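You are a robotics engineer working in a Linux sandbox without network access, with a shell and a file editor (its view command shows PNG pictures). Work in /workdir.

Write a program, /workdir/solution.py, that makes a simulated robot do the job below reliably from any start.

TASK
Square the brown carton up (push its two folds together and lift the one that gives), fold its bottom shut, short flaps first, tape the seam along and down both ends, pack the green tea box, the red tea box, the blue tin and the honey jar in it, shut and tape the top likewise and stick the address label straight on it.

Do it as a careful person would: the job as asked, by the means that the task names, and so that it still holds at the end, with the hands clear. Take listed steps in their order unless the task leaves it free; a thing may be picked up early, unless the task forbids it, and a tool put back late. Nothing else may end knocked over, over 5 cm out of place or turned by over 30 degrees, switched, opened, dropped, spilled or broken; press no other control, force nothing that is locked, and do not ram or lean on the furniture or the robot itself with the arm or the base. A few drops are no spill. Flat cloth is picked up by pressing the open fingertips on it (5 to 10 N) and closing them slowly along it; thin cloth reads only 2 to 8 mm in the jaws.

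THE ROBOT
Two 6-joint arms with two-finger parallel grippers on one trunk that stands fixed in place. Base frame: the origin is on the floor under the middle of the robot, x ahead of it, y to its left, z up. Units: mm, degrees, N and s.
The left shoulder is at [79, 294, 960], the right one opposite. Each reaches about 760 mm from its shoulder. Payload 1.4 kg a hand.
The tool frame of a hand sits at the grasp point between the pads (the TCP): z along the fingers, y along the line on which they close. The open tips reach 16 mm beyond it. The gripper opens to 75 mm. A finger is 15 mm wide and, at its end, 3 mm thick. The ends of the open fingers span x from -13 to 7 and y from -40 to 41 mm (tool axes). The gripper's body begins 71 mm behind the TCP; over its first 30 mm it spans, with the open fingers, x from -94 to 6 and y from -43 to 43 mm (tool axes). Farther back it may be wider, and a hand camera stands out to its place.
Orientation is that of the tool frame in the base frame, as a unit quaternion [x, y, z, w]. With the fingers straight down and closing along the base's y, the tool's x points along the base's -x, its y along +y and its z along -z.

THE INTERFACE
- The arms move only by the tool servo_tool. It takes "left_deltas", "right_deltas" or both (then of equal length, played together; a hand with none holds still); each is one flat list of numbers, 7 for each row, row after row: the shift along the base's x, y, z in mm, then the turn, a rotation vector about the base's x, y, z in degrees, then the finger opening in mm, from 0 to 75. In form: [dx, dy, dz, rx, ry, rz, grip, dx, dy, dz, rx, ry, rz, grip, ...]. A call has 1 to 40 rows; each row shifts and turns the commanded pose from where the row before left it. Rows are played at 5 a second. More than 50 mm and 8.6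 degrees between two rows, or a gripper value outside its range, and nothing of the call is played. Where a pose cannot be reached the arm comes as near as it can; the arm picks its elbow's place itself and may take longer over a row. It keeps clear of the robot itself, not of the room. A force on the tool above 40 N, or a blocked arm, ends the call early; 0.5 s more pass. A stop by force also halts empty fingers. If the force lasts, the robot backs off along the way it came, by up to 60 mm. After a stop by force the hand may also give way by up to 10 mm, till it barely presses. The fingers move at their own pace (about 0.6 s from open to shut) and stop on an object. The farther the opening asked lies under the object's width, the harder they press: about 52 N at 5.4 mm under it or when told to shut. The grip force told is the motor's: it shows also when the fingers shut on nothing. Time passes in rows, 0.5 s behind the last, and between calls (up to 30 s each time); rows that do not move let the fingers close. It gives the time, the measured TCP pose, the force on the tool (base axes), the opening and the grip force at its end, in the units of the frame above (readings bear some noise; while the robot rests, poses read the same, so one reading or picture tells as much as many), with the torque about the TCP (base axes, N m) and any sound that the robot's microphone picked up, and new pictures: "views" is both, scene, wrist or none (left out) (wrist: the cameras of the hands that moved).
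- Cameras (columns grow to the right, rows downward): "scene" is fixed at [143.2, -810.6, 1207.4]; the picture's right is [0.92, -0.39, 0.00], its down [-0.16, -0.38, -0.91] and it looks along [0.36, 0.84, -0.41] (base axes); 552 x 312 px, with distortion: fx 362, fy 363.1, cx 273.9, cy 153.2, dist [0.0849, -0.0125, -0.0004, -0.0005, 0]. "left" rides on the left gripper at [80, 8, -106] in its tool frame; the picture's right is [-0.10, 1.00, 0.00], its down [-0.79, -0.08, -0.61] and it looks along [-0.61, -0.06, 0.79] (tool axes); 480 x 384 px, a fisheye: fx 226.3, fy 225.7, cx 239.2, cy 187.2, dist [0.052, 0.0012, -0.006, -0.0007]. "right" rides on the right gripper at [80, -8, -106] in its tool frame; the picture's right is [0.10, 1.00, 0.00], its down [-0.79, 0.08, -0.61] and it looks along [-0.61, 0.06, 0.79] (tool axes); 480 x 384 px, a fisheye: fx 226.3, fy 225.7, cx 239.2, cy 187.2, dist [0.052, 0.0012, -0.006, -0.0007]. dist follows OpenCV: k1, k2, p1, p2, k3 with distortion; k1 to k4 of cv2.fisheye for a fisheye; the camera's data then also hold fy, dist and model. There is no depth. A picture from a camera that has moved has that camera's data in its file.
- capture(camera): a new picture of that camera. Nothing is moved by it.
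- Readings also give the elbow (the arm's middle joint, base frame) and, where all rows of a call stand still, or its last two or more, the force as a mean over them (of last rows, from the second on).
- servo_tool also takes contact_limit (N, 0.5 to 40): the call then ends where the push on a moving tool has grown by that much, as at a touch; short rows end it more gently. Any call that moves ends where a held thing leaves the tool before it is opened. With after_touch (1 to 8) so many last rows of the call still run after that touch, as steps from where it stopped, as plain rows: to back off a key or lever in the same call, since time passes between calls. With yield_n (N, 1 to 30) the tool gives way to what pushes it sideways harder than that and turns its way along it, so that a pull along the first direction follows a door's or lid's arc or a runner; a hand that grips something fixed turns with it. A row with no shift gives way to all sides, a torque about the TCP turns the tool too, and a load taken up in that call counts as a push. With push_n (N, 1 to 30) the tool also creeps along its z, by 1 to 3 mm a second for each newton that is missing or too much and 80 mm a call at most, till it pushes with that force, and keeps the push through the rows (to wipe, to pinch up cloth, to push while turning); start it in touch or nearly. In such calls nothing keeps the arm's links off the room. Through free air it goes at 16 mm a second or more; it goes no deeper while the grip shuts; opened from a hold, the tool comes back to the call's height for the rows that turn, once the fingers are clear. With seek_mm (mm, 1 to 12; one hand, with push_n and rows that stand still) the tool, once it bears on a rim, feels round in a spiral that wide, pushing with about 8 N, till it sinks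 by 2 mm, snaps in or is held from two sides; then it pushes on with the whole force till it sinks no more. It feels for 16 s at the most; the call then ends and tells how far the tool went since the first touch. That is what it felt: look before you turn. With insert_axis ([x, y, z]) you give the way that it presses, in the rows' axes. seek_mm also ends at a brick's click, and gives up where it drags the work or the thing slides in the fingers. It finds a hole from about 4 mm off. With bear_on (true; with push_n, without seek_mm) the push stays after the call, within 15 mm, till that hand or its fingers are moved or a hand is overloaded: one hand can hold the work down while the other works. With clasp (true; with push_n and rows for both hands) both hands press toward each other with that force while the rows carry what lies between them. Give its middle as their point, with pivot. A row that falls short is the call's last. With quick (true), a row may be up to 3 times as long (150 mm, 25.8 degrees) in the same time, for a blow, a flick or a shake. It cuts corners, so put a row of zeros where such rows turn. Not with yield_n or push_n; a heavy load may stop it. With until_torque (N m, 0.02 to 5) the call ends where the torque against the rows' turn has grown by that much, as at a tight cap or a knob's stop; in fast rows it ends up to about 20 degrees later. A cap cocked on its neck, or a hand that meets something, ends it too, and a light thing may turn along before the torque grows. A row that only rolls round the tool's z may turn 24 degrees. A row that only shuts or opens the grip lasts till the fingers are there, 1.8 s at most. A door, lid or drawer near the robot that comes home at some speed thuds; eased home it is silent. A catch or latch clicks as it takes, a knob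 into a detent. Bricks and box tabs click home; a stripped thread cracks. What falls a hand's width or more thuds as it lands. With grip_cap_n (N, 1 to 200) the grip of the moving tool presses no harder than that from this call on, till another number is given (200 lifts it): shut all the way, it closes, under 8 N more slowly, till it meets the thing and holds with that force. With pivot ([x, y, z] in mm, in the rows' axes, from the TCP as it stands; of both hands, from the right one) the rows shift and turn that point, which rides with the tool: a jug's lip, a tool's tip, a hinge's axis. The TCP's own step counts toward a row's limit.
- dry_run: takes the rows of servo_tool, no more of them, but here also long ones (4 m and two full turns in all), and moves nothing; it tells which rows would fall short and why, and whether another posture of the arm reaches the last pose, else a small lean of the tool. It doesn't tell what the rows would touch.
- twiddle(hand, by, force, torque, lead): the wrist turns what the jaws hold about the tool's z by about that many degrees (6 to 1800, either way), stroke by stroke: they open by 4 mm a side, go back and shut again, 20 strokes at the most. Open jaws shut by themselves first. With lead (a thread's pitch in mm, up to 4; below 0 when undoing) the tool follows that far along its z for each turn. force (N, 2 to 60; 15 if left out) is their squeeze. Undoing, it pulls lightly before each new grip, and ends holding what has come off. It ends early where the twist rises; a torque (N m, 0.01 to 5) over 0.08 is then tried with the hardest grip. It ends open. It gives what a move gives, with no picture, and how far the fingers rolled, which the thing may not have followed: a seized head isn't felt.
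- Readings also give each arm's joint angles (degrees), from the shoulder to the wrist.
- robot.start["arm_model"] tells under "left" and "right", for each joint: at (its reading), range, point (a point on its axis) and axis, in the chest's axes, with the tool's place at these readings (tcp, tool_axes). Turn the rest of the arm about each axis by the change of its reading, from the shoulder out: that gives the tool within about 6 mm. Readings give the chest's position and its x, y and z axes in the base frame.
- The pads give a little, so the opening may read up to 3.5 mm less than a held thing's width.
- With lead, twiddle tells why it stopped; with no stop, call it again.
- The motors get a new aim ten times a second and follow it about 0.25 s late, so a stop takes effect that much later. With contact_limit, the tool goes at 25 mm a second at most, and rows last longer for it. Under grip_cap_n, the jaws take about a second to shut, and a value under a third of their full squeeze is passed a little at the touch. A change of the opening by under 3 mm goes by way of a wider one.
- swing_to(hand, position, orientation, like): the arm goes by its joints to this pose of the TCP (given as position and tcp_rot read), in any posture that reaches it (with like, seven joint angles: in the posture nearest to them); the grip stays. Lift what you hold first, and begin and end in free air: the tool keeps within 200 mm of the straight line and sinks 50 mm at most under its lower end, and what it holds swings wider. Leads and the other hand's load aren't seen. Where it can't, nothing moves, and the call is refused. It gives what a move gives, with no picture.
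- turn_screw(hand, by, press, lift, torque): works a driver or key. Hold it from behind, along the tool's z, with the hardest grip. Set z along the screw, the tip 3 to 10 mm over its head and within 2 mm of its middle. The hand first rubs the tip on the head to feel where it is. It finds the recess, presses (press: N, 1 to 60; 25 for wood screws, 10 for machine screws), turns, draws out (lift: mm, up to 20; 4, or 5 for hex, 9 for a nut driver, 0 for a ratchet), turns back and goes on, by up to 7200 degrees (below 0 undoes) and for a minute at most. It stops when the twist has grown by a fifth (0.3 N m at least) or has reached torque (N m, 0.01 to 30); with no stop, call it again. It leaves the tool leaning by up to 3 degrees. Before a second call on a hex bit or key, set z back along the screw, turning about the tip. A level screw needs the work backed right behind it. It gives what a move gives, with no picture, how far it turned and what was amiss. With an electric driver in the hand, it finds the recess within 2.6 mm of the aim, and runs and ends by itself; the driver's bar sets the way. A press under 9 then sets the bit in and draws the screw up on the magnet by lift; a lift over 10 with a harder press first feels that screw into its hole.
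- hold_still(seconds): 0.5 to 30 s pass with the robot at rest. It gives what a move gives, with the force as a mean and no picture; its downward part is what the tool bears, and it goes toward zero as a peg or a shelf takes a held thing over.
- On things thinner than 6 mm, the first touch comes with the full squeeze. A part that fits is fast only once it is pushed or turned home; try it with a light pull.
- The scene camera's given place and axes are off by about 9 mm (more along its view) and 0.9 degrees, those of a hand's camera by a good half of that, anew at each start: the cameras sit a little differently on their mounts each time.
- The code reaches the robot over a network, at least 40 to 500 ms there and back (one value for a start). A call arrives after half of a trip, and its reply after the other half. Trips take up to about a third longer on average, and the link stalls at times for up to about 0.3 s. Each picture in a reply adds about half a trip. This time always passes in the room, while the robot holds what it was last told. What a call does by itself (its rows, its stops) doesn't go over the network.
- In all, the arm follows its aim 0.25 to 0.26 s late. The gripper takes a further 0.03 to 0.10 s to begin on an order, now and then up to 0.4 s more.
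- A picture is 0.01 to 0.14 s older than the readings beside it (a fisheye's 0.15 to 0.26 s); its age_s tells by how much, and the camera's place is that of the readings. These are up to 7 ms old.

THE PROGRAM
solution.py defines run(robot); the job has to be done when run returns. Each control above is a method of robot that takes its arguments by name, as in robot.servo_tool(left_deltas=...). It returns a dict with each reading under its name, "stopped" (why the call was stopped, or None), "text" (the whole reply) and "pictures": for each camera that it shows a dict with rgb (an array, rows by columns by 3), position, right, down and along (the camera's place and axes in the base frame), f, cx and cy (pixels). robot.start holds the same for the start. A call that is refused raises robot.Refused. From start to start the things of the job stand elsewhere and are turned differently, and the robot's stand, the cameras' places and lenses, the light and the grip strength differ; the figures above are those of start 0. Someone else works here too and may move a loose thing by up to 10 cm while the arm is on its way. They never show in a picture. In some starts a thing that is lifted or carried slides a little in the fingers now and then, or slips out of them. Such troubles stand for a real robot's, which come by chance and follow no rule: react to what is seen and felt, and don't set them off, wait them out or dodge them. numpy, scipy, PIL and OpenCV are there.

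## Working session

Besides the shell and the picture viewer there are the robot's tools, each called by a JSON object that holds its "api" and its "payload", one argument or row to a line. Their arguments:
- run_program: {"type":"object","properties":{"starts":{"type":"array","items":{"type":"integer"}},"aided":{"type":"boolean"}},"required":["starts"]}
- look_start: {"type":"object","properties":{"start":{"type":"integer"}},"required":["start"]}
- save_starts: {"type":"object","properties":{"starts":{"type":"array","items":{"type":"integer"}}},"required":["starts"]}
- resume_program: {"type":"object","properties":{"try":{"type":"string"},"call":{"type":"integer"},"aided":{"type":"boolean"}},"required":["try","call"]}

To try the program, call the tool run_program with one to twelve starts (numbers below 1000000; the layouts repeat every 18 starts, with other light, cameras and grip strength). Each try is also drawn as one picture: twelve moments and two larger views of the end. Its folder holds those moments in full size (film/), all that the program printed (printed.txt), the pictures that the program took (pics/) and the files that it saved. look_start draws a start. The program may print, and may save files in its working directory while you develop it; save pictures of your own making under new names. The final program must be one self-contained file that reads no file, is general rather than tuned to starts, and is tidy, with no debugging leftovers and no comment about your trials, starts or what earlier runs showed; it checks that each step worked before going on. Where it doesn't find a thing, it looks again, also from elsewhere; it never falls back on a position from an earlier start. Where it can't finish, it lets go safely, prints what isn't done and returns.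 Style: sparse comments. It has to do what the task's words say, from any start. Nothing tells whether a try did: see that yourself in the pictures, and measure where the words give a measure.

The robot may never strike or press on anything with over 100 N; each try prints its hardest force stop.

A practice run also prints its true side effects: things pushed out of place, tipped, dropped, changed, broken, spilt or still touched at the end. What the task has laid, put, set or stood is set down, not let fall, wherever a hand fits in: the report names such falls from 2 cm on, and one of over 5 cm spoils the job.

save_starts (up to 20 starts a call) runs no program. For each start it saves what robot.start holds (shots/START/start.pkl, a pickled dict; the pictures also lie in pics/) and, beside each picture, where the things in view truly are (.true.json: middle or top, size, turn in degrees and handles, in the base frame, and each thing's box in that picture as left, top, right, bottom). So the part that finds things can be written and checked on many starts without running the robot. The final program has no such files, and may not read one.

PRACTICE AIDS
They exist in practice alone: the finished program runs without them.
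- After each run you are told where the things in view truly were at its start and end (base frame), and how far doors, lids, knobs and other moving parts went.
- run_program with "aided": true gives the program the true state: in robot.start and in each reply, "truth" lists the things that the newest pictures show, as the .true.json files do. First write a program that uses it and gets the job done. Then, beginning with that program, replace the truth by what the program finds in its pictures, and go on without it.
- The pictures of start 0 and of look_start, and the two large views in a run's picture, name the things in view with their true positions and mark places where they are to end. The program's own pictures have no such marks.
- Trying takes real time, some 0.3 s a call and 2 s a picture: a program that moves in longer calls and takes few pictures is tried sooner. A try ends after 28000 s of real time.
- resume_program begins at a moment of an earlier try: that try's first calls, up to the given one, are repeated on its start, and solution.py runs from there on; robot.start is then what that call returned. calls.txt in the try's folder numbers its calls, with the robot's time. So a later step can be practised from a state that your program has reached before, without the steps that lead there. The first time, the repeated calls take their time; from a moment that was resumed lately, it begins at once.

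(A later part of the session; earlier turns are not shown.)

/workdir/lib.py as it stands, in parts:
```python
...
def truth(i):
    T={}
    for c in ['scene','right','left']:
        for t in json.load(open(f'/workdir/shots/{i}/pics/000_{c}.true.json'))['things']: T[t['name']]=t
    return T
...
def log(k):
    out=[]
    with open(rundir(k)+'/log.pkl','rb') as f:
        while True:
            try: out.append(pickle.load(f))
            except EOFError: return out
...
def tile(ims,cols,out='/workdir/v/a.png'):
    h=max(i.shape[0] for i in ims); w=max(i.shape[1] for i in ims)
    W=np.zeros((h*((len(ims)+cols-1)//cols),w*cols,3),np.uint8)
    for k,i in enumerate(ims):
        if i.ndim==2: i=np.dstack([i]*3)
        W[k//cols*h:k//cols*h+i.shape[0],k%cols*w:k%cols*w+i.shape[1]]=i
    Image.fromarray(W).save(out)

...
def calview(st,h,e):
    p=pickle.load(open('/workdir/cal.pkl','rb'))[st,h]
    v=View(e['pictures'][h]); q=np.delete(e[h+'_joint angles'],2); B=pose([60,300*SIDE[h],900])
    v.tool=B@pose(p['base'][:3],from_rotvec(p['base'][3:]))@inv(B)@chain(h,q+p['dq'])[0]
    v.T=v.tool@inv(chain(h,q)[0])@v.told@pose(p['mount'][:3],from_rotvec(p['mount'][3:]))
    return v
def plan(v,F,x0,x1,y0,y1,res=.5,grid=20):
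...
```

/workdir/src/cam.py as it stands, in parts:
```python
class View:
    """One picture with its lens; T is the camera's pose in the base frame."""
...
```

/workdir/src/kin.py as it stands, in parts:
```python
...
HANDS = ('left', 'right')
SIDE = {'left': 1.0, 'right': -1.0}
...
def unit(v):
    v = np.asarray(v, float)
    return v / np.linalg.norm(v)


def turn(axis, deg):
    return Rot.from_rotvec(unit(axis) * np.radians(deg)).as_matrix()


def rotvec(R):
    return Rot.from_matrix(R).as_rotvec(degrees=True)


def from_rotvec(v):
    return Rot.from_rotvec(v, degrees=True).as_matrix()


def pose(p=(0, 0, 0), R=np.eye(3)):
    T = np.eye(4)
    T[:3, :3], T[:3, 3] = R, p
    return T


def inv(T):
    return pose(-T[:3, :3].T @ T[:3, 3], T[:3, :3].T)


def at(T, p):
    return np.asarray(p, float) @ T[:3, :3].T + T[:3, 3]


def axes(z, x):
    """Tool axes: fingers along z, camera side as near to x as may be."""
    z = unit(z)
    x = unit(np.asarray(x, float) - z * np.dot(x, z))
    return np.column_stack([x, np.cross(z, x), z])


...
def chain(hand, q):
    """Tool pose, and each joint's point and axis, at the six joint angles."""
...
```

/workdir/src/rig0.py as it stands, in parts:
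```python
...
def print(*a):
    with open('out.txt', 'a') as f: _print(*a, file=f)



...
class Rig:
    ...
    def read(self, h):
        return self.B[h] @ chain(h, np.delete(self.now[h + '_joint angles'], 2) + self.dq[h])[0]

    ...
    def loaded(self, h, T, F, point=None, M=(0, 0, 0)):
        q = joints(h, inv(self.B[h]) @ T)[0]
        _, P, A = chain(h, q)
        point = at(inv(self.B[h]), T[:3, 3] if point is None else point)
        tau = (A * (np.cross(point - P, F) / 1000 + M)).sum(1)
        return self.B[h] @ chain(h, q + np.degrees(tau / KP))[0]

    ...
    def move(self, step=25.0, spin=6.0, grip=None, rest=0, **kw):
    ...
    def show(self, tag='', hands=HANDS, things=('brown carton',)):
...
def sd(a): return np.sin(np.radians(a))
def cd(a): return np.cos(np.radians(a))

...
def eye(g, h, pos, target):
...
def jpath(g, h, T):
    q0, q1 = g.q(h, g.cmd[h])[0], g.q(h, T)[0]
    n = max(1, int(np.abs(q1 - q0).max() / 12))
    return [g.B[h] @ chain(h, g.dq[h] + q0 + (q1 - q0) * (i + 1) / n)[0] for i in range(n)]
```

{"api": "run_program", "payload": {
  "starts": [1],
  "aided": true
}}

```text
start 1: the program crashed; ended at 33 s after 15 calls; force stops 0; side effects: parcel right bottom is still touched; picture: runs/027_start1/film.png
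truly, at the start (base frame, mm): brown carton middle [440.0, -215.0, 742.0], turned -95.0 degrees; green tea box middle [342.0, 27.0, 760.0], turned -152.0 degrees; brown carton inside top [395.0, -211.0, 818.0], turned -95.0 degrees; red tea box middle [365.0, 185.0, 760.0], turned -87.0 degrees; blue tin middle [459.0, 51.0, 760.0], turned 12.0 degrees; honey jar middle [484.0, 183.0, 760.0], turned 153.0 degrees; address label middle [583.0, 72.0, 815.0], turned -76.0 degrees; brown carton left bottom flap middle [358.0, -173.0, 748.0], turned to 0.0 degrees (shut 90.0, open 0.0); brown carton front bottom flap middle [351.0, -208.0, 742.0], turned to 0.0 degrees (shut 90.0, open 0.0); brown carton left wall middle [443.0, -180.0, 748.0], turned to 2.0 degrees (shut 90.0, open 0.0); brown carton back bottom flap middle [339.0, -357.0, 751.0], turned to 0.0 degrees (shut 90.0, open 0.0); brown carton left top flap middle [527.0, -187.0, 748.0], turned to 0.0 degrees (shut 90.0, open 0.0); brown carton back wall middle [428.0, -364.0, 751.0], turned to 178.0 degrees (shut 90.0, open 0.0); brown carton right bottom flap middle [340.0, -393.0, 744.0], turned to -0.0 degrees (shut 90.0, open 0.0); brown carton right wall middle [425.0, -400.0, 744.0], turned to 2.0 degrees (shut 90.0, open 0.0); brown carton back top flap middle [516.0, -372.0, 751.0], turned to 0.0 degrees (shut 90.0, open 0.0)
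truly, at the end (base frame, mm): brown carton middle [445.0, -213.0, 742.0], turned -95.0 degrees; green tea box middle [342.0, 27.0, 760.0], turned -152.0 degrees; brown carton inside top [400.0, -209.0, 819.0], turned -95.0 degrees; red tea box middle [365.0, 185.0, 760.0], turned -87.0 degrees; blue tin middle [459.0, 51.0, 760.0], turned 12.0 degrees; honey jar middle [484.0, 183.0, 760.0], turned 153.0 degrees; address label middle [583.0, 72.0, 815.0], turned -76.0 degrees; brown carton front bottom flap middle [356.0, -205.0, 742.0], turned to -0.6 degrees (shut 90.0, open 0.0); brown carton right bottom flap middle [355.0, -265.0, 800.0], turned to 3.5 degrees (shut 90.0, open 0.0); brown carton back bottom flap middle [365.0, -105.0, 858.0], turned to -0.8 degrees (shut 90.0, open 0.0); brown carton back wall middle [454.0, -113.0, 858.0], turned to 48.3 degrees (shut 90.0, open 0.0); brown carton right wall middle [439.0, -274.0, 801.0], turned to 131.7 degrees (shut 90.0, open 0.0); brown carton left bottom flap middle [374.0, -45.0, 799.0], turned to 0.0 degrees (shut 90.0, open 0.0); brown carton left wall middle [459.0, -52.0, 799.0], turned to 131.7 degrees (shut 90.0, open 0.0); brown carton right top flap middle [524.0, -281.0, 801.0], turned to -0.0 degrees (shut 90.0, open 0.0); brown carton back top flap middle [542.0, -121.0, 857.0], turned to 0.0 degrees (shut 90.0, open 0.0)
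truly, parts that move: brown carton left bottom flap turns from 90 (shut) to 0 (open) degrees: 0 at the start, 0 to 0 on the way, 0 at the end; brown carton front bottom flap turns from 90 (shut) to 0 (open) degrees: 0 at the start, -1.2 to 0 on the way, -0.6 at the end; brown carton left wall turns from 90 (shut) to 0 (open) degrees: 2 at the start, 2 to 131.7 on the way, 131.7 at the end; brown carton back bottom flap turns from 90 (shut) to 0 (open) degrees: 0 at the start, -0.8 to 0 on the way, -0.8 at the end; brown carton left top flap turns from 90 (shut) to 0 (open) degrees: 0 at the start, 0 to 0 on the way, 0 at the end; brown carton back wall turns from 90 (shut) to 0 (open) degrees: 178 at the start, 48.3 to 178 on the way, 48.3 at the end; brown carton right bottom flap turns from 90 (shut) to 0 (open) degrees: -0 at the start, -0 to 4.9 on the way, 3.5 at the end; brown carton right wall turns from 90 (shut) to 0 (open) degrees: 2 at the start, 2 to 131.7 on the way, 131.7 at the end
Traceback (most recent call last):
  File "solution.py", line 336, in run
    g.move(right=g.loaded('right', T, C[:3,:3]@[-1,0,-4], at(T,tr)), step=4); tp(a)
    ~~~~~~^^^^^^^^^^^^^^^^^^^^^^^^^^^^^^^^^^^^^^^^^^^^^^^^^^^^^^^^^^^^^^^^^^
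  File "solution.py", line 263, in move
    return self.play(paths, **kw)
           ~~~~~~~~~^^^^^^^^^^^^^
  File "solution.py", line 243, in play
    if 'contact_limit' not in opts: raise RuntimeError('broke')
                                    ^^^^^^^^^^^^^^^^^^^^^^^^^^^
RuntimeError: broke
```

```bash
cd /workdir && ./last && ./pv 3 1 '0[1-9]*_scene'
```

```text
runs/027_start1 04:23:27
#4 t8 | l [ 295 -217 758] e[-1 0 -1] F[-0 -2 -0] o0 | r [ 315 -452 772] e[-1 -2 3] F[ 1 -1 2] o75 | ton [440, -215, 742] y-95.0 t0 lw2
    tips [  22.7 -135.     7.2] [ 274.  -100.8    0.1]
#5 t9 | l [ 307 -219 761] e[-1 -1 2] F[-1 5 1] o0 | r [ 315 -452 772] e[-1 -2 3] F[ 0 -2 1] o75 | ton [440, -215, 742] y-95.0 t0 lw2
    tips [  24.2 -124.2   10.4] [ 274.1 -101.8    0.1]
#6 t11 | l [ 311 -220 756] e[-3 -1 5] F[-2 2 1] o0 | r [ 315 -452 772] e[-1 -2 3] F[ 1 -0 2] o75 | ton [443, -217, 742] y-95.0 t0 lw2
    tips [  23.  -123.     5.3] [ 272.4 -104.9    0.1]
#7 t14 | l [ 309 -220 754] e[ 19 -34 51] F[0 1 7] o0 | r [ 315 -452 772] e[-1 -2 3] F[ 1 -1 2] o75 | ton [443, -217, 742] y-95.0 t0 lw2
    tips [  22.6 -125.     2.9] [ 272.4 -104.9    0.1]
#8 t18 30 | l [ 309 -218 754] e[ 19 -33 51] F[ 0 -0 8] o0 | r [ 321 -415 840] e[ -0 -10 -8] F[ 0 -2 -1] o75 | ton [444, -214, 742] y-95.0 t0 fb-1.2 lw28.1 rb2.3
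    tips [  23.1 -125.6    2.8] [ 237.7 -103.3   68.2]
#9 t21 60 | l [ 309 -218 754] e[ 19 -33 51] F[0 1 8] o0 | r [ 325 -364 895] e[ -0 -11 -5] F[ 1 -4 -0] o75 | ton [444, -214, 742] y-95.0 t0 lw57.1 rb4.8
    tips [  23.1 -125.6    2.8] [ 186.1 -103.6  122.9]
#10 t23 90 | l [ 309 -218 754] e[ 19 -33 51] F[-1 1 8] o0 | r [ 332 -292 917] e[-1 -7 -2] F[ 3 -2 1] o75 | ton [444, -214, 742] y-95.0 t0 lw87.9 rb4.9
    tips [  23.  -124.6    2.8] [ 113.5 -102.6  144.3]
#11 t26 120 | l [ 310 -219 754] e[ 19 -33 51] F[-0 1 7] o0 | r [ 338 -222 900] e[-2 -5 -0] F[-1 -2 1] o75 | ton [444, -214, 742] y-95.0 t0 lw117.4 rb4.8
    tips [  23.6 -125.4    3.3] [  43.1 -103.   126.7]
#12 t27 | l [ 310 -219 754] e[ 19 -33 51] F[ 0 -0 8] o0 | r [ 338 -222 897] e[-0 -2 3] F[-0 -2 2] o75 | ton [444, -214, 742] y-95.0 t0 lw118.3 rb4.3
    tips [  23.6 -125.4    3.3] [  43.3 -103.3  123.9]
#13 t29 unpin | l [ 290 -218 787] e[ 1 -0 -4] F[ 1 -6 -1] o0 | r [ 338 -222 897] e[-0 -2 3] F[ 0 -1 2] o75 | ton [444, -214, 742] y-95.0 t0 lw118.3 rb4.2
    tips [  24.2 -145.3   36.3] [  43.3 -103.3  123.9]
#14 t32 135 | l [ 289 -217 786] e[ 0 0 -5] F[ 1 -2 -0] o0 | r [ 341 -196 877] e[-2 -3 6] F[ 0 -0 3] o75 | ton [445, -213, 742] y-95.0 t0 lw131.6 rb3.5
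    tips [  25.5 -145.4   35.4] [  19.  -102.5  104.6]
   #15 ['right hand out of reach, approached as far as the arm can: row 1 (row 1: the arm would meet the other arm; short by 4.0 mm and 0.0 degrees)']
```

```bash
cd /workdir && cat > exp/f3.py <<'E'

def run(robot):
    g = Rig(robot, 1, (27,14))
    def frame():
        c = g.truth['inside']
        return pose([c['top'][0], c['top'][1], 740], turn(Z, c['yaw'])) @ pose([0,45,0])
    C = frame()
    def P(p, R, tip): return C @ pose(p, R) @ pose(-np.array(tip, float))
    RL = axes([0.35, sd(40), -cd(40)], -X); tl = [-3, 0, 16]
    RR = axes([-sd(28), 0, -cd(28)], -Y); tr = [-3, -39, 16]
    def tp(t=''): g.show(t,['right'])
    g.move(left=[P([-120, -160, 70], RL, tl), P([-250, -150, 170], RL, tl)], views='scene'); tp('unpin')
    for top in (145, 160):
        a0 = int(g.truth['left wall']['now']); C = frame()
        def arc(a, k):
            T = P([110+140*cd(a)+4*sd(a), -100, 3+140*sd(a)-4*cd(a)], RR, tr)
            return g.loaded('right', T, k*C[:3,:3]@[-1,0,-4], at(T,tr))
        g.move(right=[arc(a,1) for a in np.linspace(a0,top,5)], step=4, views='scene'); tp(top)
        g.move(right=[arc(a,.5) for a in np.linspace(top,120,5)], step=4); tp(top)
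    for a in (110,100,90,80,70):
        g.move(right=arc(a,0), step=4); tp(a)
    g.move(right=g.cmd['right'], rest=35, views='scene'); tp()
E
./mk exp/f3.py && python fake.py 1 27 14
```

```text
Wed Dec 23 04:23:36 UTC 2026
```

{"api": "resume_program", "payload": {
  "try": "runs/027_start1",
  "call": 14,
  "aided": true
}}

```text
start 1: the program ran to its end; ended at 74 s after 11 calls; force stops 0; side effects: none; picture: runs/028_start1/film.png
truly, at the start (base frame, mm): brown carton middle [440.0, -215.0, 742.0], turned -95.0 degrees; green tea box middle [342.0, 27.0, 760.0], turned -152.0 degrees; brown carton inside top [395.0, -211.0, 818.0], turned -95.0 degrees; red tea box middle [365.0, 185.0, 760.0], turned -87.0 degrees; blue tin middle [459.0, 51.0, 760.0], turned 12.0 degrees; honey jar middle [484.0, 183.0, 760.0], turned 153.0 degrees; address label middle [583.0, 72.0, 815.0], turned -76.0 degrees; brown carton left bottom flap middle [358.0, -173.0, 748.0], turned to 0.0 degrees (shut 90.0, open 0.0); brown carton front bottom flap middle [351.0, -208.0, 742.0], turned to 0.0 degrees (shut 90.0, open 0.0); brown carton left wall middle [443.0, -180.0, 748.0], turned to 2.0 degrees (shut 90.0, open 0.0); brown carton back bottom flap middle [339.0, -357.0, 751.0], turned to 0.0 degrees (shut 90.0, open 0.0); brown carton left top flap middle [527.0, -187.0, 748.0], turned to 0.0 degrees (shut 90.0, open 0.0); brown carton back wall middle [428.0, -364.0, 751.0], turned to 178.0 degrees (shut 90.0, open 0.0); brown carton right bottom flap middle [340.0, -393.0, 744.0], turned to -0.0 degrees (shut 90.0, open 0.0); brown carton right wall middle [425.0, -400.0, 744.0], turned to 2.0 degrees (shut 90.0, open 0.0); brown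 carton back top flap middle [516.0, -372.0, 751.0], turned to 0.0 degrees (shut 90.0, open 0.0)
truly, at the end (base frame, mm): brown carton middle [451.0, -183.0, 742.0], turned -100.0 degrees; green tea box middle [342.0, 27.0, 760.0], turned -152.0 degrees; brown carton inside top [407.0, -176.0, 818.0], turned -100.0 degrees; red tea box middle [365.0, 185.0, 760.0], turned -87.0 degrees; blue tin middle [459.0, 51.0, 760.0], turned 12.0 degrees; honey jar middle [484.0, 183.0, 760.0], turned 153.0 degrees; address label middle [583.0, 72.0, 815.0], turned -76.0 degrees; brown carton right bottom flap middle [349.0, -275.0, 818.0], turned to 1.5 degrees (shut 90.0, open 0.0); brown carton right wall middle [432.0, -290.0, 819.0], turned to 92.5 degrees (shut 90.0, open 0.0); brown carton back bottom flap middle [365.0, -162.0, 896.0], turned to -0.8 degrees (shut 90.0, open 0.0); brown carton left bottom flap middle [387.0, -55.0, 819.0], turned to 0.0 degrees (shut 90.0, open 0.0); brown carton back wall middle [452.0, -177.0, 895.0], turned to 87.5 degrees (shut 90.0, open 0.0); brown carton right top flap middle [516.0, -305.0, 819.0], turned to 0.0 degrees (shut 90.0, open 0.0); brown carton left wall middle [471.0, -70.0, 819.0], turned to 92.5 degrees (shut 90.0, open 0.0); brown carton front bottom flap middle [363.0, -168.0, 742.0], turned to 0.0 degrees (shut 90.0, open 0.0); brown carton back top flap middle [540.0, -192.0, 895.0], turned to 0.0 degrees (shut 90.0, open 0.0)
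truly, parts that move: brown carton left bottom flap turns from 90 (shut) to 0 (open) degrees: 0 at the start, 0 to 0 on the way, 0 at the end; brown carton front bottom flap turns from 90 (shut) to 0 (open) degrees: 0 at the start, -1.2 to 0 on the way, 0 at the end; brown carton left wall turns from 90 (shut) to 0 (open) degrees: 2 at the start, 2 to 135.1 on the way, 92.5 at the end; brown carton back bottom flap turns from 90 (shut) to 0 (open) degrees: 0 at the start, -0.8 to 0 on the way, -0.8 at the end; brown carton left top flap turns from 90 (shut) to 0 (open) degrees: 0 at the start, 0 to 0 on the way, 0 at the end; brown carton back wall turns from 90 (shut) to 0 (open) degrees: 178 at the start, 45 to 178 on the way, 87.5 at the end; brown carton right bottom flap turns from 90 (shut) to 0 (open) degrees: -0 at the start, -0 to 4.9 on the way, 1.5 at the end; brown carton right wall turns from 90 (shut) to 0 (open) degrees: 2 at the start, 2 to 135.1 on the way, 92.5 at the end
```

```bash
cd /workdir && ./last && ./pv 3 1 '0[1-9]*_scene'
```

```text
runs/028_start1 04:25:25
#15 t35 unpin | r [ 340 -196 877] e[-2 -3 6] F[ 0 -1 1] o75 | ton [445, -213, 742] y-95.0 t0 lw131.7 rb3.4
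#16 t39 145 | r [ 342 -183 870] e[-2 -9 17] F[-1 -5 11] o75 | ton [446, -208, 742] y-96.0 t0 lw135 rb2.6
#17 t43 145 | r [ 337 -222 895] e[-4 -2 -1] F[ 0 1 -1] o75 | ton [445, -205, 742] y-96.0 t0 lw115 rb2
#18 t49 160 | r [ 349 -161 863] e[ 2 -13 42] F[ -3 -11 28] o75 | ton [452, -187, 742] y-98.0 t0 lw135.1 rb2.7
#19 t56 160 | r [ 338 -212 894] e[-4 -2 -1] F[-0 1 -3] o75 | ton [451, -183, 742] y-100.0 t0 lw108 rb1.6
#20 t58 110 | r [ 337 -235 908] e[-2 -2 -0] F[2 0 0] o75 | ton [451, -183, 742] y-100.0 t0 lw97.3 rb1.5
#21 t60 100 | r [ 336 -257 915] e[-1 -1 1] F[0 0 0] o75 | ton [451, -183, 742] y-100.0 t0 lw92.5 rb1.5
#22 t62 90 | r [ 332 -281 917] e[-2 -0 1] F[-1 0 0] o75 | ton [451, -183, 742] y-100.0 t0 lw92.5 rb1.5
#23 t64 80 | r [ 330 -305 915] e[-2 -0 3] F[-1 1 -0] o75 | ton [451, -183, 742] y-100.0 t0 lw92.5 rb1.5
#24 t66 70 | r [ 328 -327 908] e[-1 0 2] F[-1 2 -1] o75 | ton [451, -183, 742] y-100.0 t0 lw92.5 rb1.5
#25 t74 | r [ 328 -327 908] e[-1 0 3] F[-2 -0 0] o75 | ton [451, -183, 742] y-100.0 t0 lw92.5 rb1.5
```

```bash
cd /workdir
cat > /tmp/o.py <<'E'
import sys; sys.path.insert(0,'/workdir')
from lib import *
ims=[]
for k in (4,5,13):
    for e in log(k):
        for c in e.get('pictures',{}):
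            if c in HANDS:
                o='left' if c=='right' else 'right'
                v=View(e['pictures'][c]); T=chain(o,np.delete(e[o+'_joint angles'],2))[0]
                p=at(inv(v.T),at(T,[-44,0,-80])); print(k,e['n'],c,p.round(), at(inv(T),v.T[:3,3]).round())
E
python /tmp/o.py
```

```text
4 0 right [577. 109.  42.] [  12. -585.  -48.]
4 0 left [-564.  145.  217.] [ 147.  585. -167.]
4 1 right [426. -33. 273.] [  63. -494. -108.]
4 1 left [-469.  143.  122.] [101. 450.  98.]
4 8 right [344. -21. 288.] [  92. -426. -128.]
4 8 left [-405.  119.   93.] [ 79. 365. 117.]
4 15 right [312. -10. 275.] [  94. -389. -129.]
4 15 left [-368.  115.   90.] [ 75. 333.  99.]
5 0 right [211. 126. 147.] [ 123. -229. -118.]
5 0 left [-220.   72.   73.] [ 35. 229. -93.]
5 1 right [301. -74. 357.] [  85. -451. -140.]
5 1 left [-422.  138.   83.] [ 74. 330. 205.]
5 8 right [318. -59. 325.] [  79. -441.  -96.]
5 8 left [-413.  116.  120.] [ 82. 347. 170.]
5 15 right [296. -46. 305.] [  78. -409.  -96.]
5 15 left [-381.  114.  118.] [ 82. 325. 145.]
13 0 right [211. 126. 147.] [ 123. -229. -118.]
13 0 left [-220.   72.   73.] [ 35. 229. -93.]
13 7 left [ 72. 269. 281.] [220. 243.  86.]
13 17 right [ 191. -148.   79.] [-290.  -62. -101.]
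13 17 left [ 50. 273. 326.] [245. 261.  98.]
```

```bash
cd /workdir && cat > exp/f4.py <<'E'

def run(robot):
    g = Rig(robot, 1)
    W = np.array([330,130,1020.])
    def L(roll): return pose(W, axes([1,0,-.5], -Z)@turn(Z,roll))@pose([44,0,166])
    g.move(left=jpath(g,'left',L(0)))
    c = at(L(0),[-30,0,-100])
    g.move(right=jpath(g,'right',eye(g,'right',c+[0,-230,0],c)), views='wrist')
    g.move(left=L(-90), right=g.cmd['right'], views='wrist')
    c = at(L(-90),[0,0,-30])
    g.move(right=jpath(g,'right',eye(g,'right',c+[0,-190,0],c)), views='wrist')
    g.move(left=L(-90), right=g.cmd['right'], grip=dict(left=0), rest=3, views='wrist')
    print(L(-90))
E
./mk exp/f4.py && python fake.py 1; cat /tmp/fake/out.txt
```

```text
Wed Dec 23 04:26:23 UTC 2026
   #1 ['']
eye 13
   #2 ['']
   #3 ['']
eye 15
   #4 ['']
   #5 ['']
[[ -0.   -0.4   0.9 478.5]
 [ -1.    0.    0.   86. ]
 [ -0.   -0.9  -0.4 945.8]
 [  0.    0.    0.    1. ]]
```

{"api": "run_program", "payload": {
  "starts": [1],
  "aided": true
}}

```text
start 1: the program ran to its end; ended at 14 s after 5 calls; force stops 0; side effects: none; picture: runs/029_start1/film.png
truly, at the start (base frame, mm): brown carton middle [440.0, -215.0, 742.0], turned -95.0 degrees; green tea box middle [342.0, 27.0, 760.0], turned -152.0 degrees; brown carton inside top [395.0, -211.0, 818.0], turned -95.0 degrees; red tea box middle [365.0, 185.0, 760.0], turned -87.0 degrees; blue tin middle [459.0, 51.0, 760.0], turned 12.0 degrees; honey jar middle [484.0, 183.0, 760.0], turned 153.0 degrees; address label middle [583.0, 72.0, 815.0], turned -76.0 degrees; brown carton left bottom flap middle [358.0, -173.0, 748.0], turned to 0.0 degrees (shut 90.0, open 0.0); brown carton front bottom flap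 middle [351.0, -208.0, 742.0], turned to 0.0 degrees (shut 90.0, open 0.0); brown carton left wall middle [443.0, -180.0, 748.0], turned to 2.0 degrees (shut 90.0, open 0.0); brown carton back bottom flap middle [339.0, -357.0, 751.0], turned to 0.0 degrees (shut 90.0, open 0.0); brown carton left top flap middle [527.0, -187.0, 748.0], turned to 0.0 degrees (shut 90.0, open 0.0); brown carton back wall middle [428.0, -364.0, 751.0], turned to 178.0 degrees (shut 90.0, open 0.0); brown carton right bottom flap middle [340.0, -393.0, 744.0], turned to -0.0 degrees (shut 90.0, open 0.0); brown carton right wall middle [425.0, -400.0, 744.0], turned to 2.0 degrees (shut 90.0, open 0.0); brown carton back top flap middle [516.0, -372.0, 751.0], turned to 0.0 degrees (shut 90.0, open 0.0)
truly, at the end (base frame, mm): green tea box middle [342.0, 27.0, 760.0], turned -152.0 degrees; brown carton inside top [395.0, -211.0, 818.0], turned -95.0 degrees; red tea box middle [365.0, 185.0, 760.0], turned -87.0 degrees; blue tin middle [459.0, 51.0, 760.0], turned 12.0 degrees; honey jar middle [484.0, 183.0, 760.0], turned 153.0 degrees; address label middle [583.0, 72.0, 815.0], turned -76.0 degrees; label feeder middle [608.0, 79.0, 777.0], turned -76.0 degrees; brown carton left bottom flap middle [358.0, -173.0, 748.0], turned to 0.0 degrees (shut 90.0, open 0.0); brown carton left wall middle [443.0, -180.0, 748.0], turned to 2.0 degrees (shut 90.0, open 0.0); brown carton left top flap middle [527.0, -187.0, 748.0], turned to 0.0 degrees (shut 90.0, open 0.0); brown carton front bottom flap middle [351.0, -208.0, 742.0], turned to 0.0 degrees (shut 90.0, open 0.0)
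truly, parts that move: brown carton left bottom flap turns from 90 (shut) to 0 (open) degrees: 0 at the start, 0 to 0 on the way, 0 at the end; brown carton front bottom flap turns from 90 (shut) to 0 (open) degrees: 0 at the start, 0 to 0 on the way, 0 at the end; brown carton left wall turns from 90 (shut) to 0 (open) degrees: 2 at the start, 2 to 2 on the way, 2 at the end; brown carton back bottom flap turns from 90 (shut) to 0 (open) degrees: 0 at the start, 0 to 0 on the way, 0 at the end; brown carton left top flap turns from 90 (shut) to 0 (open) degrees: 0 at the start, 0 to 0 on the way, 0 at the end; brown carton back wall turns from 90 (shut) to 0 (open) degrees: 178 at the start, 178 to 178 on the way, 178 at the end; brown carton right bottom flap turns from 90 (shut) to 0 (open) degrees: -0 at the start, -0 to -0 on the way, -0 at the end; brown carton right wall turns from 90 (shut) to 0 (open) degrees: 2 at the start, 2 to 2 on the way, 2 at the end
```

```bash
cd /workdir && cat > /tmp/o.py <<'E'
import sys; sys.path.insert(0,'/workdir')
from lib import *
ims=[]
L=log(-1)
for n in (2,3,4,5):
    e=L[n]; v=calview(1,'right',e)
    p=pickle.load(open('/workdir/cal.pkl','rb'))[1,'left']; B=pose([60,300,900])
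    T=B@pose(p['base'][:3],from_rotvec(p['base'][3:]))@inv(B)@chain('left',np.delete(e['left_joint angles'],2)+p['dq'])[0]
    F=T@(pose([0,0,0],np.array([Z,-X,-Y]).T) if n==2 else pose([-44 if n==3 else -3,0,0],np.array([Z,-Y,X]).T))
    ims.append(plan(v,F,-330,40,-130,130,.5) if n<4 else plan(v,F,-150,35,-75,75,.25))
tile(ims,2)
E
python /tmp/o.py && echo ok
```

```text
ok
```

View /workdir/v/a.png

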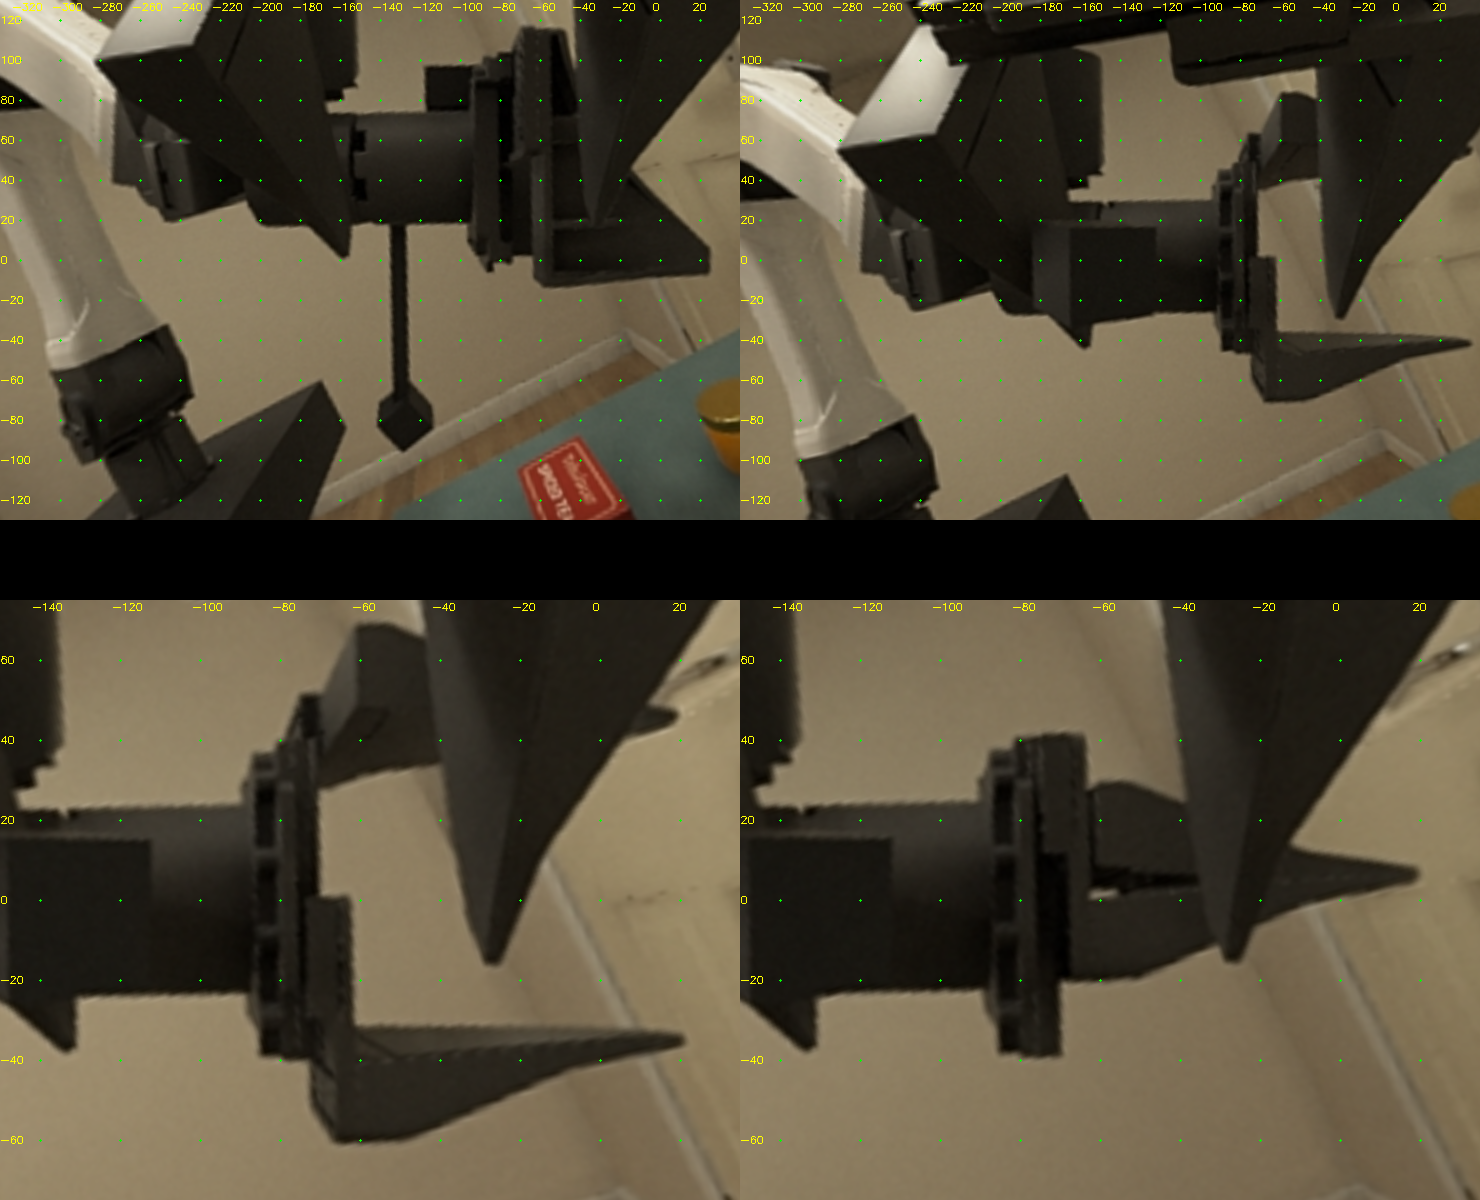

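```bash
cd /workdir && mkdir -p old && cp -r src old/src0 && cp mk fake.py lib.py old/ && python - <<'E'
s=open('src/kin.py').read()
s=s[:s.index('def pose(')]+'''def sd(deg):
    return np.sin(np.radians(deg))


def cd(deg):
    return np.cos(np.radians(deg))


def pose(p=(0, 0, 0), R=np.eye(3)):
    T = np.zeros(np.broadcast_shapes(np.shape(p)[:-1], np.shape(R)[:-2]) + (4, 4))
    T[..., :3, :3], T[..., :3, 3], T[..., 3, 3] = R, p, 1.0
    return T


def spun(axis, deg):
    return pose(R=turn(axis, deg))


def inv(T):
    return np.linalg.inv(T)


def at(T, p):
    return np.asarray(p, float) @ T[:3, :3].T + T[:3, 3]


def heading(v):
    return np.degrees(np.arctan2(v[1], v[0]))


def axes(z, x):
    """Axes with the given z, and x as near to the given one as may be."""
    z = unit(z)
    x = unit(np.asarray(x, float) - z * np.dot(x, z))
    return np.column_stack([x, np.cross(z, x), z])


def blend(A, B, t):
    return pose(A[:3, 3] + t * (B[:3, 3] - A[:3, 3]), from_rotvec(t * rotvec(B[:3, :3] @ A[:3, :3].T)) @ A[:3, :3])


def wrap(a, period=360.0):
    return (a + period / 2) % period - period / 2


LOW = np.array([-148.0, -88.0, 20.0, -88.0, 2.0, -118.0])
HIGH = np.array([173.0, 118.0, 175.0, 88.0, 178.0, 118.0])
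STIFFNESS = np.array([80.0, 80.0, 80.0, 10.0, 10.0, 10.0])


def chain(hand, q):
    """Tool pose, and each joint's point and axis, at the six joint angles."""
    s = SIDE[hand]
    q = np.moveaxis(np.asarray(q, float), -1, 0)
    R = turn(Z, -s * q[0])
    p1 = np.array([60.0, 300.0 * s, 960.0]) + 0.0 * R[..., 0]
    p2 = p1 + 20.0 * R[..., 0]
    p3 = p2 + 264.0 * (R @ turn(Y, q[1]))[..., 2]
    p4 = p3 + 252.2 * (R @ turn(Y, q[1] + q[2] - 13.76))[..., 2]
    R4 = R @ turn(Y, q[1] + q[2] + q[3])
    p5 = p4 + 74.0 * R4[..., 2]
    R5 = R4 @ turn(X, -s * (q[4] - 90.0))
    R6 = R5 @ turn(Z, -s * q[5])
    return (pose(p5 + R6 @ [44.0, 0.0, 166.2], R6), np.stack([p1, p2, p3, p4, p5, p5], -2),
            np.stack([-s * R[..., 2], R[..., 1], R[..., 1], R[..., 1], -s * R4[..., 0], -s * R5[..., 2]], -2))


def joints(hand, T):
    """Joint angles for a tool pose and their least margin in degrees (below 0: out of reach)."""
    s = SIDE[hand]
    w = np.moveaxis(T[..., :3, :] @ [-44.0, 0.0, -166.2, 1.0] - [60.0, 300.0 * s, 960.0], -1, 0)
    az = heading(w)
    M = turn(Z, -az) @ T[..., :3, :3]
    pitch = wrap(heading([M[..., 2, 2], M[..., 0, 2]]) - 135.0) + 135.0
    side = np.degrees(np.arcsin(np.clip(-M[..., 1, 2], -1, 1)))
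    roll = heading([M[..., 1, 1], M[..., 1, 0]])
    r, h = np.hypot(w[0], w[1]) - 20.0 - 74.0 * sd(pitch), w[2] - 74.0 * cd(pitch)
    c = (r * r + h * h - 264.0 ** 2 - 252.2 ** 2) / (2 * 264.0 * 252.2)
    bend = np.degrees(np.arccos(np.clip(c, -1, 1)))
    q2, q3 = heading([h, r]) - heading([264.0 + 252.2 * cd(bend), 252.2 * sd(bend)]), bend + 13.76
    q = np.stack([-s * az, q2, q3, pitch - q2 - q3, 90.0 - s * side, -s * roll], -1)
    return q, np.minimum(q - LOW, HIGH - q).min(-1) - 100.0 * np.maximum(0.0, c - 1.0)
'''
s=s.replace('''    return Rot.from_rotvec(unit(axis) * np.radians(deg)).as_matrix()
''','''    K = np.cross(np.eye(3), unit(axis))
    a = np.radians(deg)[..., None, None]
    return np.eye(3) + np.sin(a) * K + (1.0 - np.cos(a)) * (K @ K)
''')
open('src/kin.py','w').write(s)
E
python - <<'E'
import numpy as np
a={};b={}
exec(open('/workdir/src/kin.py').read(),a);exec(open('/workdir/old/src0/kin.py').read(),b)
q=np.random.uniform([-50,-20,30,-80,10,-100],[50,60,120,80,170,100],(5,6))
for h in ('left','right'):
    T,P,A=a['chain'](h,q)
    for i in range(5):
        t,p,x=b['chain'](h,q[i]); assert np.allclose(t,T[i]) and np.allclose(p,P[i]) and np.allclose(x,A[i]); assert np.allclose(a['chain'](h,q[i])[0],t)
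    print(np.abs(a['joints'](h,T)[0]-q).max(), a['joints'](h,T[0]))
E
python - <<'E'
from lib import *
for s in (1,):
  T={}
  for e in log((6,1))+log(29): T.update({t['name']:t for t in e['truth']})
  for k,t in T.items():
    if 'brown' not in k: print(k,t)
E
cat cal2.py | head -70
```

```text
2.1316282072803006e-13 (array([ 24.48497387,  19.90009988,  92.00366879, -30.05793708,
        47.8472315 , -42.35371821]), np.float64(45.847231502420975))
2.1316282072803006e-13 (array([ 24.48497387,  19.90009988,  92.00366879, -30.05793708,
        47.8472315 , -42.35371821]), np.float64(45.847231502420975))
green tea box {'name': 'green tea box', 'centre': [342.0, 27.0, 760.0], 'size': [85.0, 52.0, 40.0], 'yaw': -152.0, 'tilt': 0, 'foot_top_z': [740.0, 780.0]}
red tea box {'name': 'red tea box', 'centre': [365.0, 185.0, 760.0], 'size': [85.0, 52.0, 40.0], 'yaw': -87.0, 'tilt': 0, 'foot_top_z': [740.0, 780.0]}
blue tin {'name': 'blue tin', 'centre': [459.0, 51.0, 760.0], 'size': [58.0, 58.0, 40.0], 'yaw': 12.0, 'tilt': 0, 'foot_top_z': [740.0, 780.0]}
honey jar {'name': 'honey jar', 'centre': [484.0, 183.0, 760.0], 'size': [46.0, 46.0, 41.0], 'yaw': 153.0, 'tilt': 0, 'foot_top_z': [740.0, 781.0]}
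address label {'name': 'address label', 'centre': [583.0, 72.0, 815.0], 'size': [76.0, 114.0, 0.0], 'yaw': -76.0, 'tilt': 0, 'foot_top_z': [814.0, 816.0]}
red tape gun {'name': 'red tape gun', 'centre': [425.0, -641.0, 769.0], 'size': [307.0, 125.0, 58.0], 'yaw': 3.0, 'tilt': 0, 'foot_top_z': [740.0, 798.0], 'handles': [[332.0, -664.0, 769.0]]}
label feeder {'name': 'label feeder', 'centre': [608.0, 79.0, 777.0], 'size': [120.0, 118.0, 75.0], 'yaw': -76.0, 'tilt': 0, 'foot_top_z': [740.0, 815.0]}
carton leaflet {'name': 'carton leaflet', 'centre': [706.0, -317.0, 873.0], 'size': [420.0, 193.0, 265.0], 'yaw': -94.0, 'tilt': 0, 'foot_top_z': [740.0, 1005.0]}
from cal1 import *
np.set_printoptions(precision=2)
d0=np.array([127,122,-111,-107.7,261,257.6,36.8,43.])
P0,N0,K=outline(d0)
G={'dq':[2]*6,'mount':[4]*3+[.5]*3,'sag':[.5]*6,'lash':[.5]*6,'dir':[.5]*6,'base':[5]*3+[1]*3,'gain':[2]*6,'lens':[2,3,3],'s2':[1]*12}
def build(st,h):
    L=log((6 if st in (10,1,14) else 18,st)); Tt=truth(st)
    for e in L: Tt.update({t['name']:t for t in e['truth']})
    C=flat_truth(Tt); D=[]
    for e0,e in zip(L,L[1:]):
        if h in e['pictures']:
            v=View(e['pictures'][h]); q=np.delete(e[h+'_joint angles'],2); v.f0=v.f; v.c0=v.c
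            D.append((v,q,inv(chain(h,q)[0])@v.told,torque(h,q),np.sign(q-np.delete(e0[h+'_joint angles'],2))))
    return C,D
def fit(h,C,D,groups,ms=None,p0=None):
    sig=np.concatenate([G[g] for g in groups])
    def un(x):
        p={g:np.zeros(len(G[g])) for g in G};k=0
        for g in groups: p[g]=x[k:k+len(G[g])];k+=len(G[g])
        return p
    def cam(p,dd):
        v,q,mt,tq,dr=dd
        v.f=v.f0*(1+p['lens'][0]/100); v.c=v.c0+p['lens'][1:]
        B=pose([60,300*SIDE[h],900]); a=np.radians(q-[20,30,80,50,90,0])
        return B@pose(p['base'][:3],from_rotvec(p['base'][3:]))@inv(B)@chain(h,q+p['dq']+p['sag']*tq+p['lash']*np.tanh(tq/.05)+p['dir']*dr+p['gain']*a+p['s2'][:6]*a*a+p['s2'][6:]*a**3)[0]@mt@pose(p['mount'][:3],from_rotvec(p['mount'][3:]))
    P=at(C,P0); x=np.zeros(len(sig)) if p0 is None else np.concatenate([p0[g] for g in groups])
    def res(x):
        p=un(x)
        return np.concatenate([((dd[0].project(P,cam(p,dd))-m)*n).sum(1)[g] for dd,(m,n,g) in zip(D,ms)]+[x/sig])
    for reach in ((25,20,10,5,3) if ms is None else (0,)):
        if reach:
            ms=[]
            for dd in D:
                dd[0].T=cam(un(x),dd); ms.append(measure(dd[0],P,N0@C[:3,:3].T,K,reach))
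        x=least_squares(res,x,loss='soft_l1',f_scale=max(.7,reach/5),max_nfev=6).x
    r=res(x)[:-len(x)]
    return un(x),ms,r

if __name__=='__main__':
  out={}
  for st in (10,1,14,5,0):
    for h in HANDS:
      C,D=build(st,h); G['lash']=[.1]*6; G['dir']=[.1]*6; p,ms,r=fit(h,C,D,['dq','mount','base','lash','dir'])
      out[st,h]=p
      s0=start(st); q=np.delete(s0[h+'_joint angles'],2); B=pose([60,300*SIDE[h],900])
      T=B@pose(p['base'][:3],from_rotvec(p['base'][3:]))@inv(B)@chain(h,q+p['dq'])[0]
      print(st,h,np.abs(r).mean().round(2),'start err',T[:3,3]-s0[h+'_position'],*[f'{k}{p[k].round(1)}' for k in ('dq','mount','base')])
  pickle.dump(out,open('cal.pkl','wb'))
```

```bash
cd /workdir && cat > /tmp/fr.py <<'E'
import sys; sys.path.insert(0,'/workdir')
from lib import *
np.set_printoptions(precision=2)
def lever(h,q):
    T,P,A=chain(h,q)
    pts=[(P[1]+P[2])/2,(P[2]+P[3])/2,P[4],at(T,[-44,0,-90])]; m=[1.3,1.0,.7,.7]; first=[1,2,3,5]
    return np.array([sum(mm*9.81*np.dot(A[j],np.cross(p-P[j],Z))/1000 for p,mm,f in zip(pts,m,first) if f>=j) for j in range(6)])
for key in [(6,10),(6,1),(6,14),(18,5),(18,0)]:
  L=log(key)
  for h in HANDS:
    E=[];S=[];G=[]
    for a,b in zip(L,L[1:]):
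        q0=np.delete(a[h+'_joint angles'],2); q=np.delete(b[h+'_joint angles'],2)
        if np.abs(q-q0).max()<1: continue
        e=joints(h,b['cmd'][h])[0]-q
        if np.abs(e).max()>4: continue
        E.append(e);S.append(np.tanh((q-q0)/.3));G.append(lever(h,q))
    E,S,G=map(np.array,(E,S,G)); out=[];res=[]
    for j in range(6):
        A=np.c_[S[:,j],np.degrees(G[:,j]/STIFFNESS[j]),np.ones(len(E))]; c=np.linalg.solve(A.T@A+np.diag([.01,.1,.05]),A.T@E[:,j]); out.append(c); res.append((E[:,j]-A@c).std())
    out=np.array(out); print(key,h[0],len(E),'fr',out[:,0],'g',out[:,1],'c',out[:,2],'res',np.array(res))
E
python /tmp/fr.py
```

```text
(6, 10) l 18 fr [0.12 0.45 0.48 0.24 0.13 0.21] g [ 0.    0.03 -0.62  0.1   0.08  0.  ] c [-0.11  0.29 -2.55  0.46 -0.06 -0.1 ] res [0.16 0.33 0.53 0.43 0.2  0.22]
(6, 10) r 18 fr [0.22 0.44 0.05 0.09 0.14 0.31] g [ 0.    0.11 -0.06  0.01  0.12 -0.  ] c [ 0.05  0.23 -0.    0.02 -0.12  0.17] res [0.16 0.31 0.47 0.36 0.21 0.26]
(6, 1) l 18 fr [0.14 0.44 0.23 0.24 0.28 0.26] g [ 0.    0.12 -0.21  0.03  0.03  0.  ] c [ 0.01  0.74 -0.65  0.05  0.02 -0.01] res [0.11 0.2  0.4  0.32 0.13 0.19]
(6, 1) r 18 fr [0.13 0.25 0.28 0.18 0.18 0.23] g [ 0.   -0.01  0.17 -0.01  0.14 -0.  ] c [-0.07  0.11  0.12  0.25 -0.16 -0.14] res [0.09 0.16 0.28 0.28 0.18 0.19]
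(6, 14) l 18 fr [0.16 0.26 0.23 0.41 0.2  0.23] g [ 0.    0.01 -0.26 -0.01  0.09  0.  ] c [ 0.02  0.03 -0.9  -0.04 -0.01  0.11] res [0.12 0.36 0.31 0.32 0.18 0.15]
(6, 14) r 19 fr [0.18 0.46 0.42 0.29 0.19 0.25] g [ 0.    0.06  0.12  0.01  0.1  -0.  ] c [ 0.04  0.38  0.11  0.11  0.   -0.15] res [0.14 0.22 0.36 0.34 0.22 0.17]
(18, 5) l 11 fr [-0.    0.32  0.28  0.23  0.24  0.35] g [ 0.    0.04 -0.04  0.06 -0.04 -0.  ] c [ 0.01  0.31 -0.43  0.15 -0.04  0.02] res [0.12 0.14 0.26 0.22 0.23 0.24]
(18, 5) r 12 fr [0.09 0.25 0.22 0.19 0.12 0.28] g [ 0.   -0.04 -0.23  0.05  0.13  0.  ] c [ 0.08 -0.11 -1.03  0.15 -0.03  0.13] res [0.19 0.32 0.36 0.33 0.25 0.27]
(18, 0) l 12 fr [0.15 0.35 0.22 0.14 0.19 0.23] g [ 0.   -0.02 -0.46  0.08  0.15 -0.  ] c [-0.02  0.03 -1.75  0.13 -0.11  0.11] res [0.12 0.26 0.28 0.24 0.26 0.09]
(18, 0) r 12 fr [0.01 0.37 0.11 0.22 0.29 0.42] g [ 0.    0.09  0.24 -0.03 -0.12 -0.  ] c [-0.04  0.43  0.47  0.05 -0.17  0.48] res [0.07 0.24 0.36 0.26 0.29 0.44]
```

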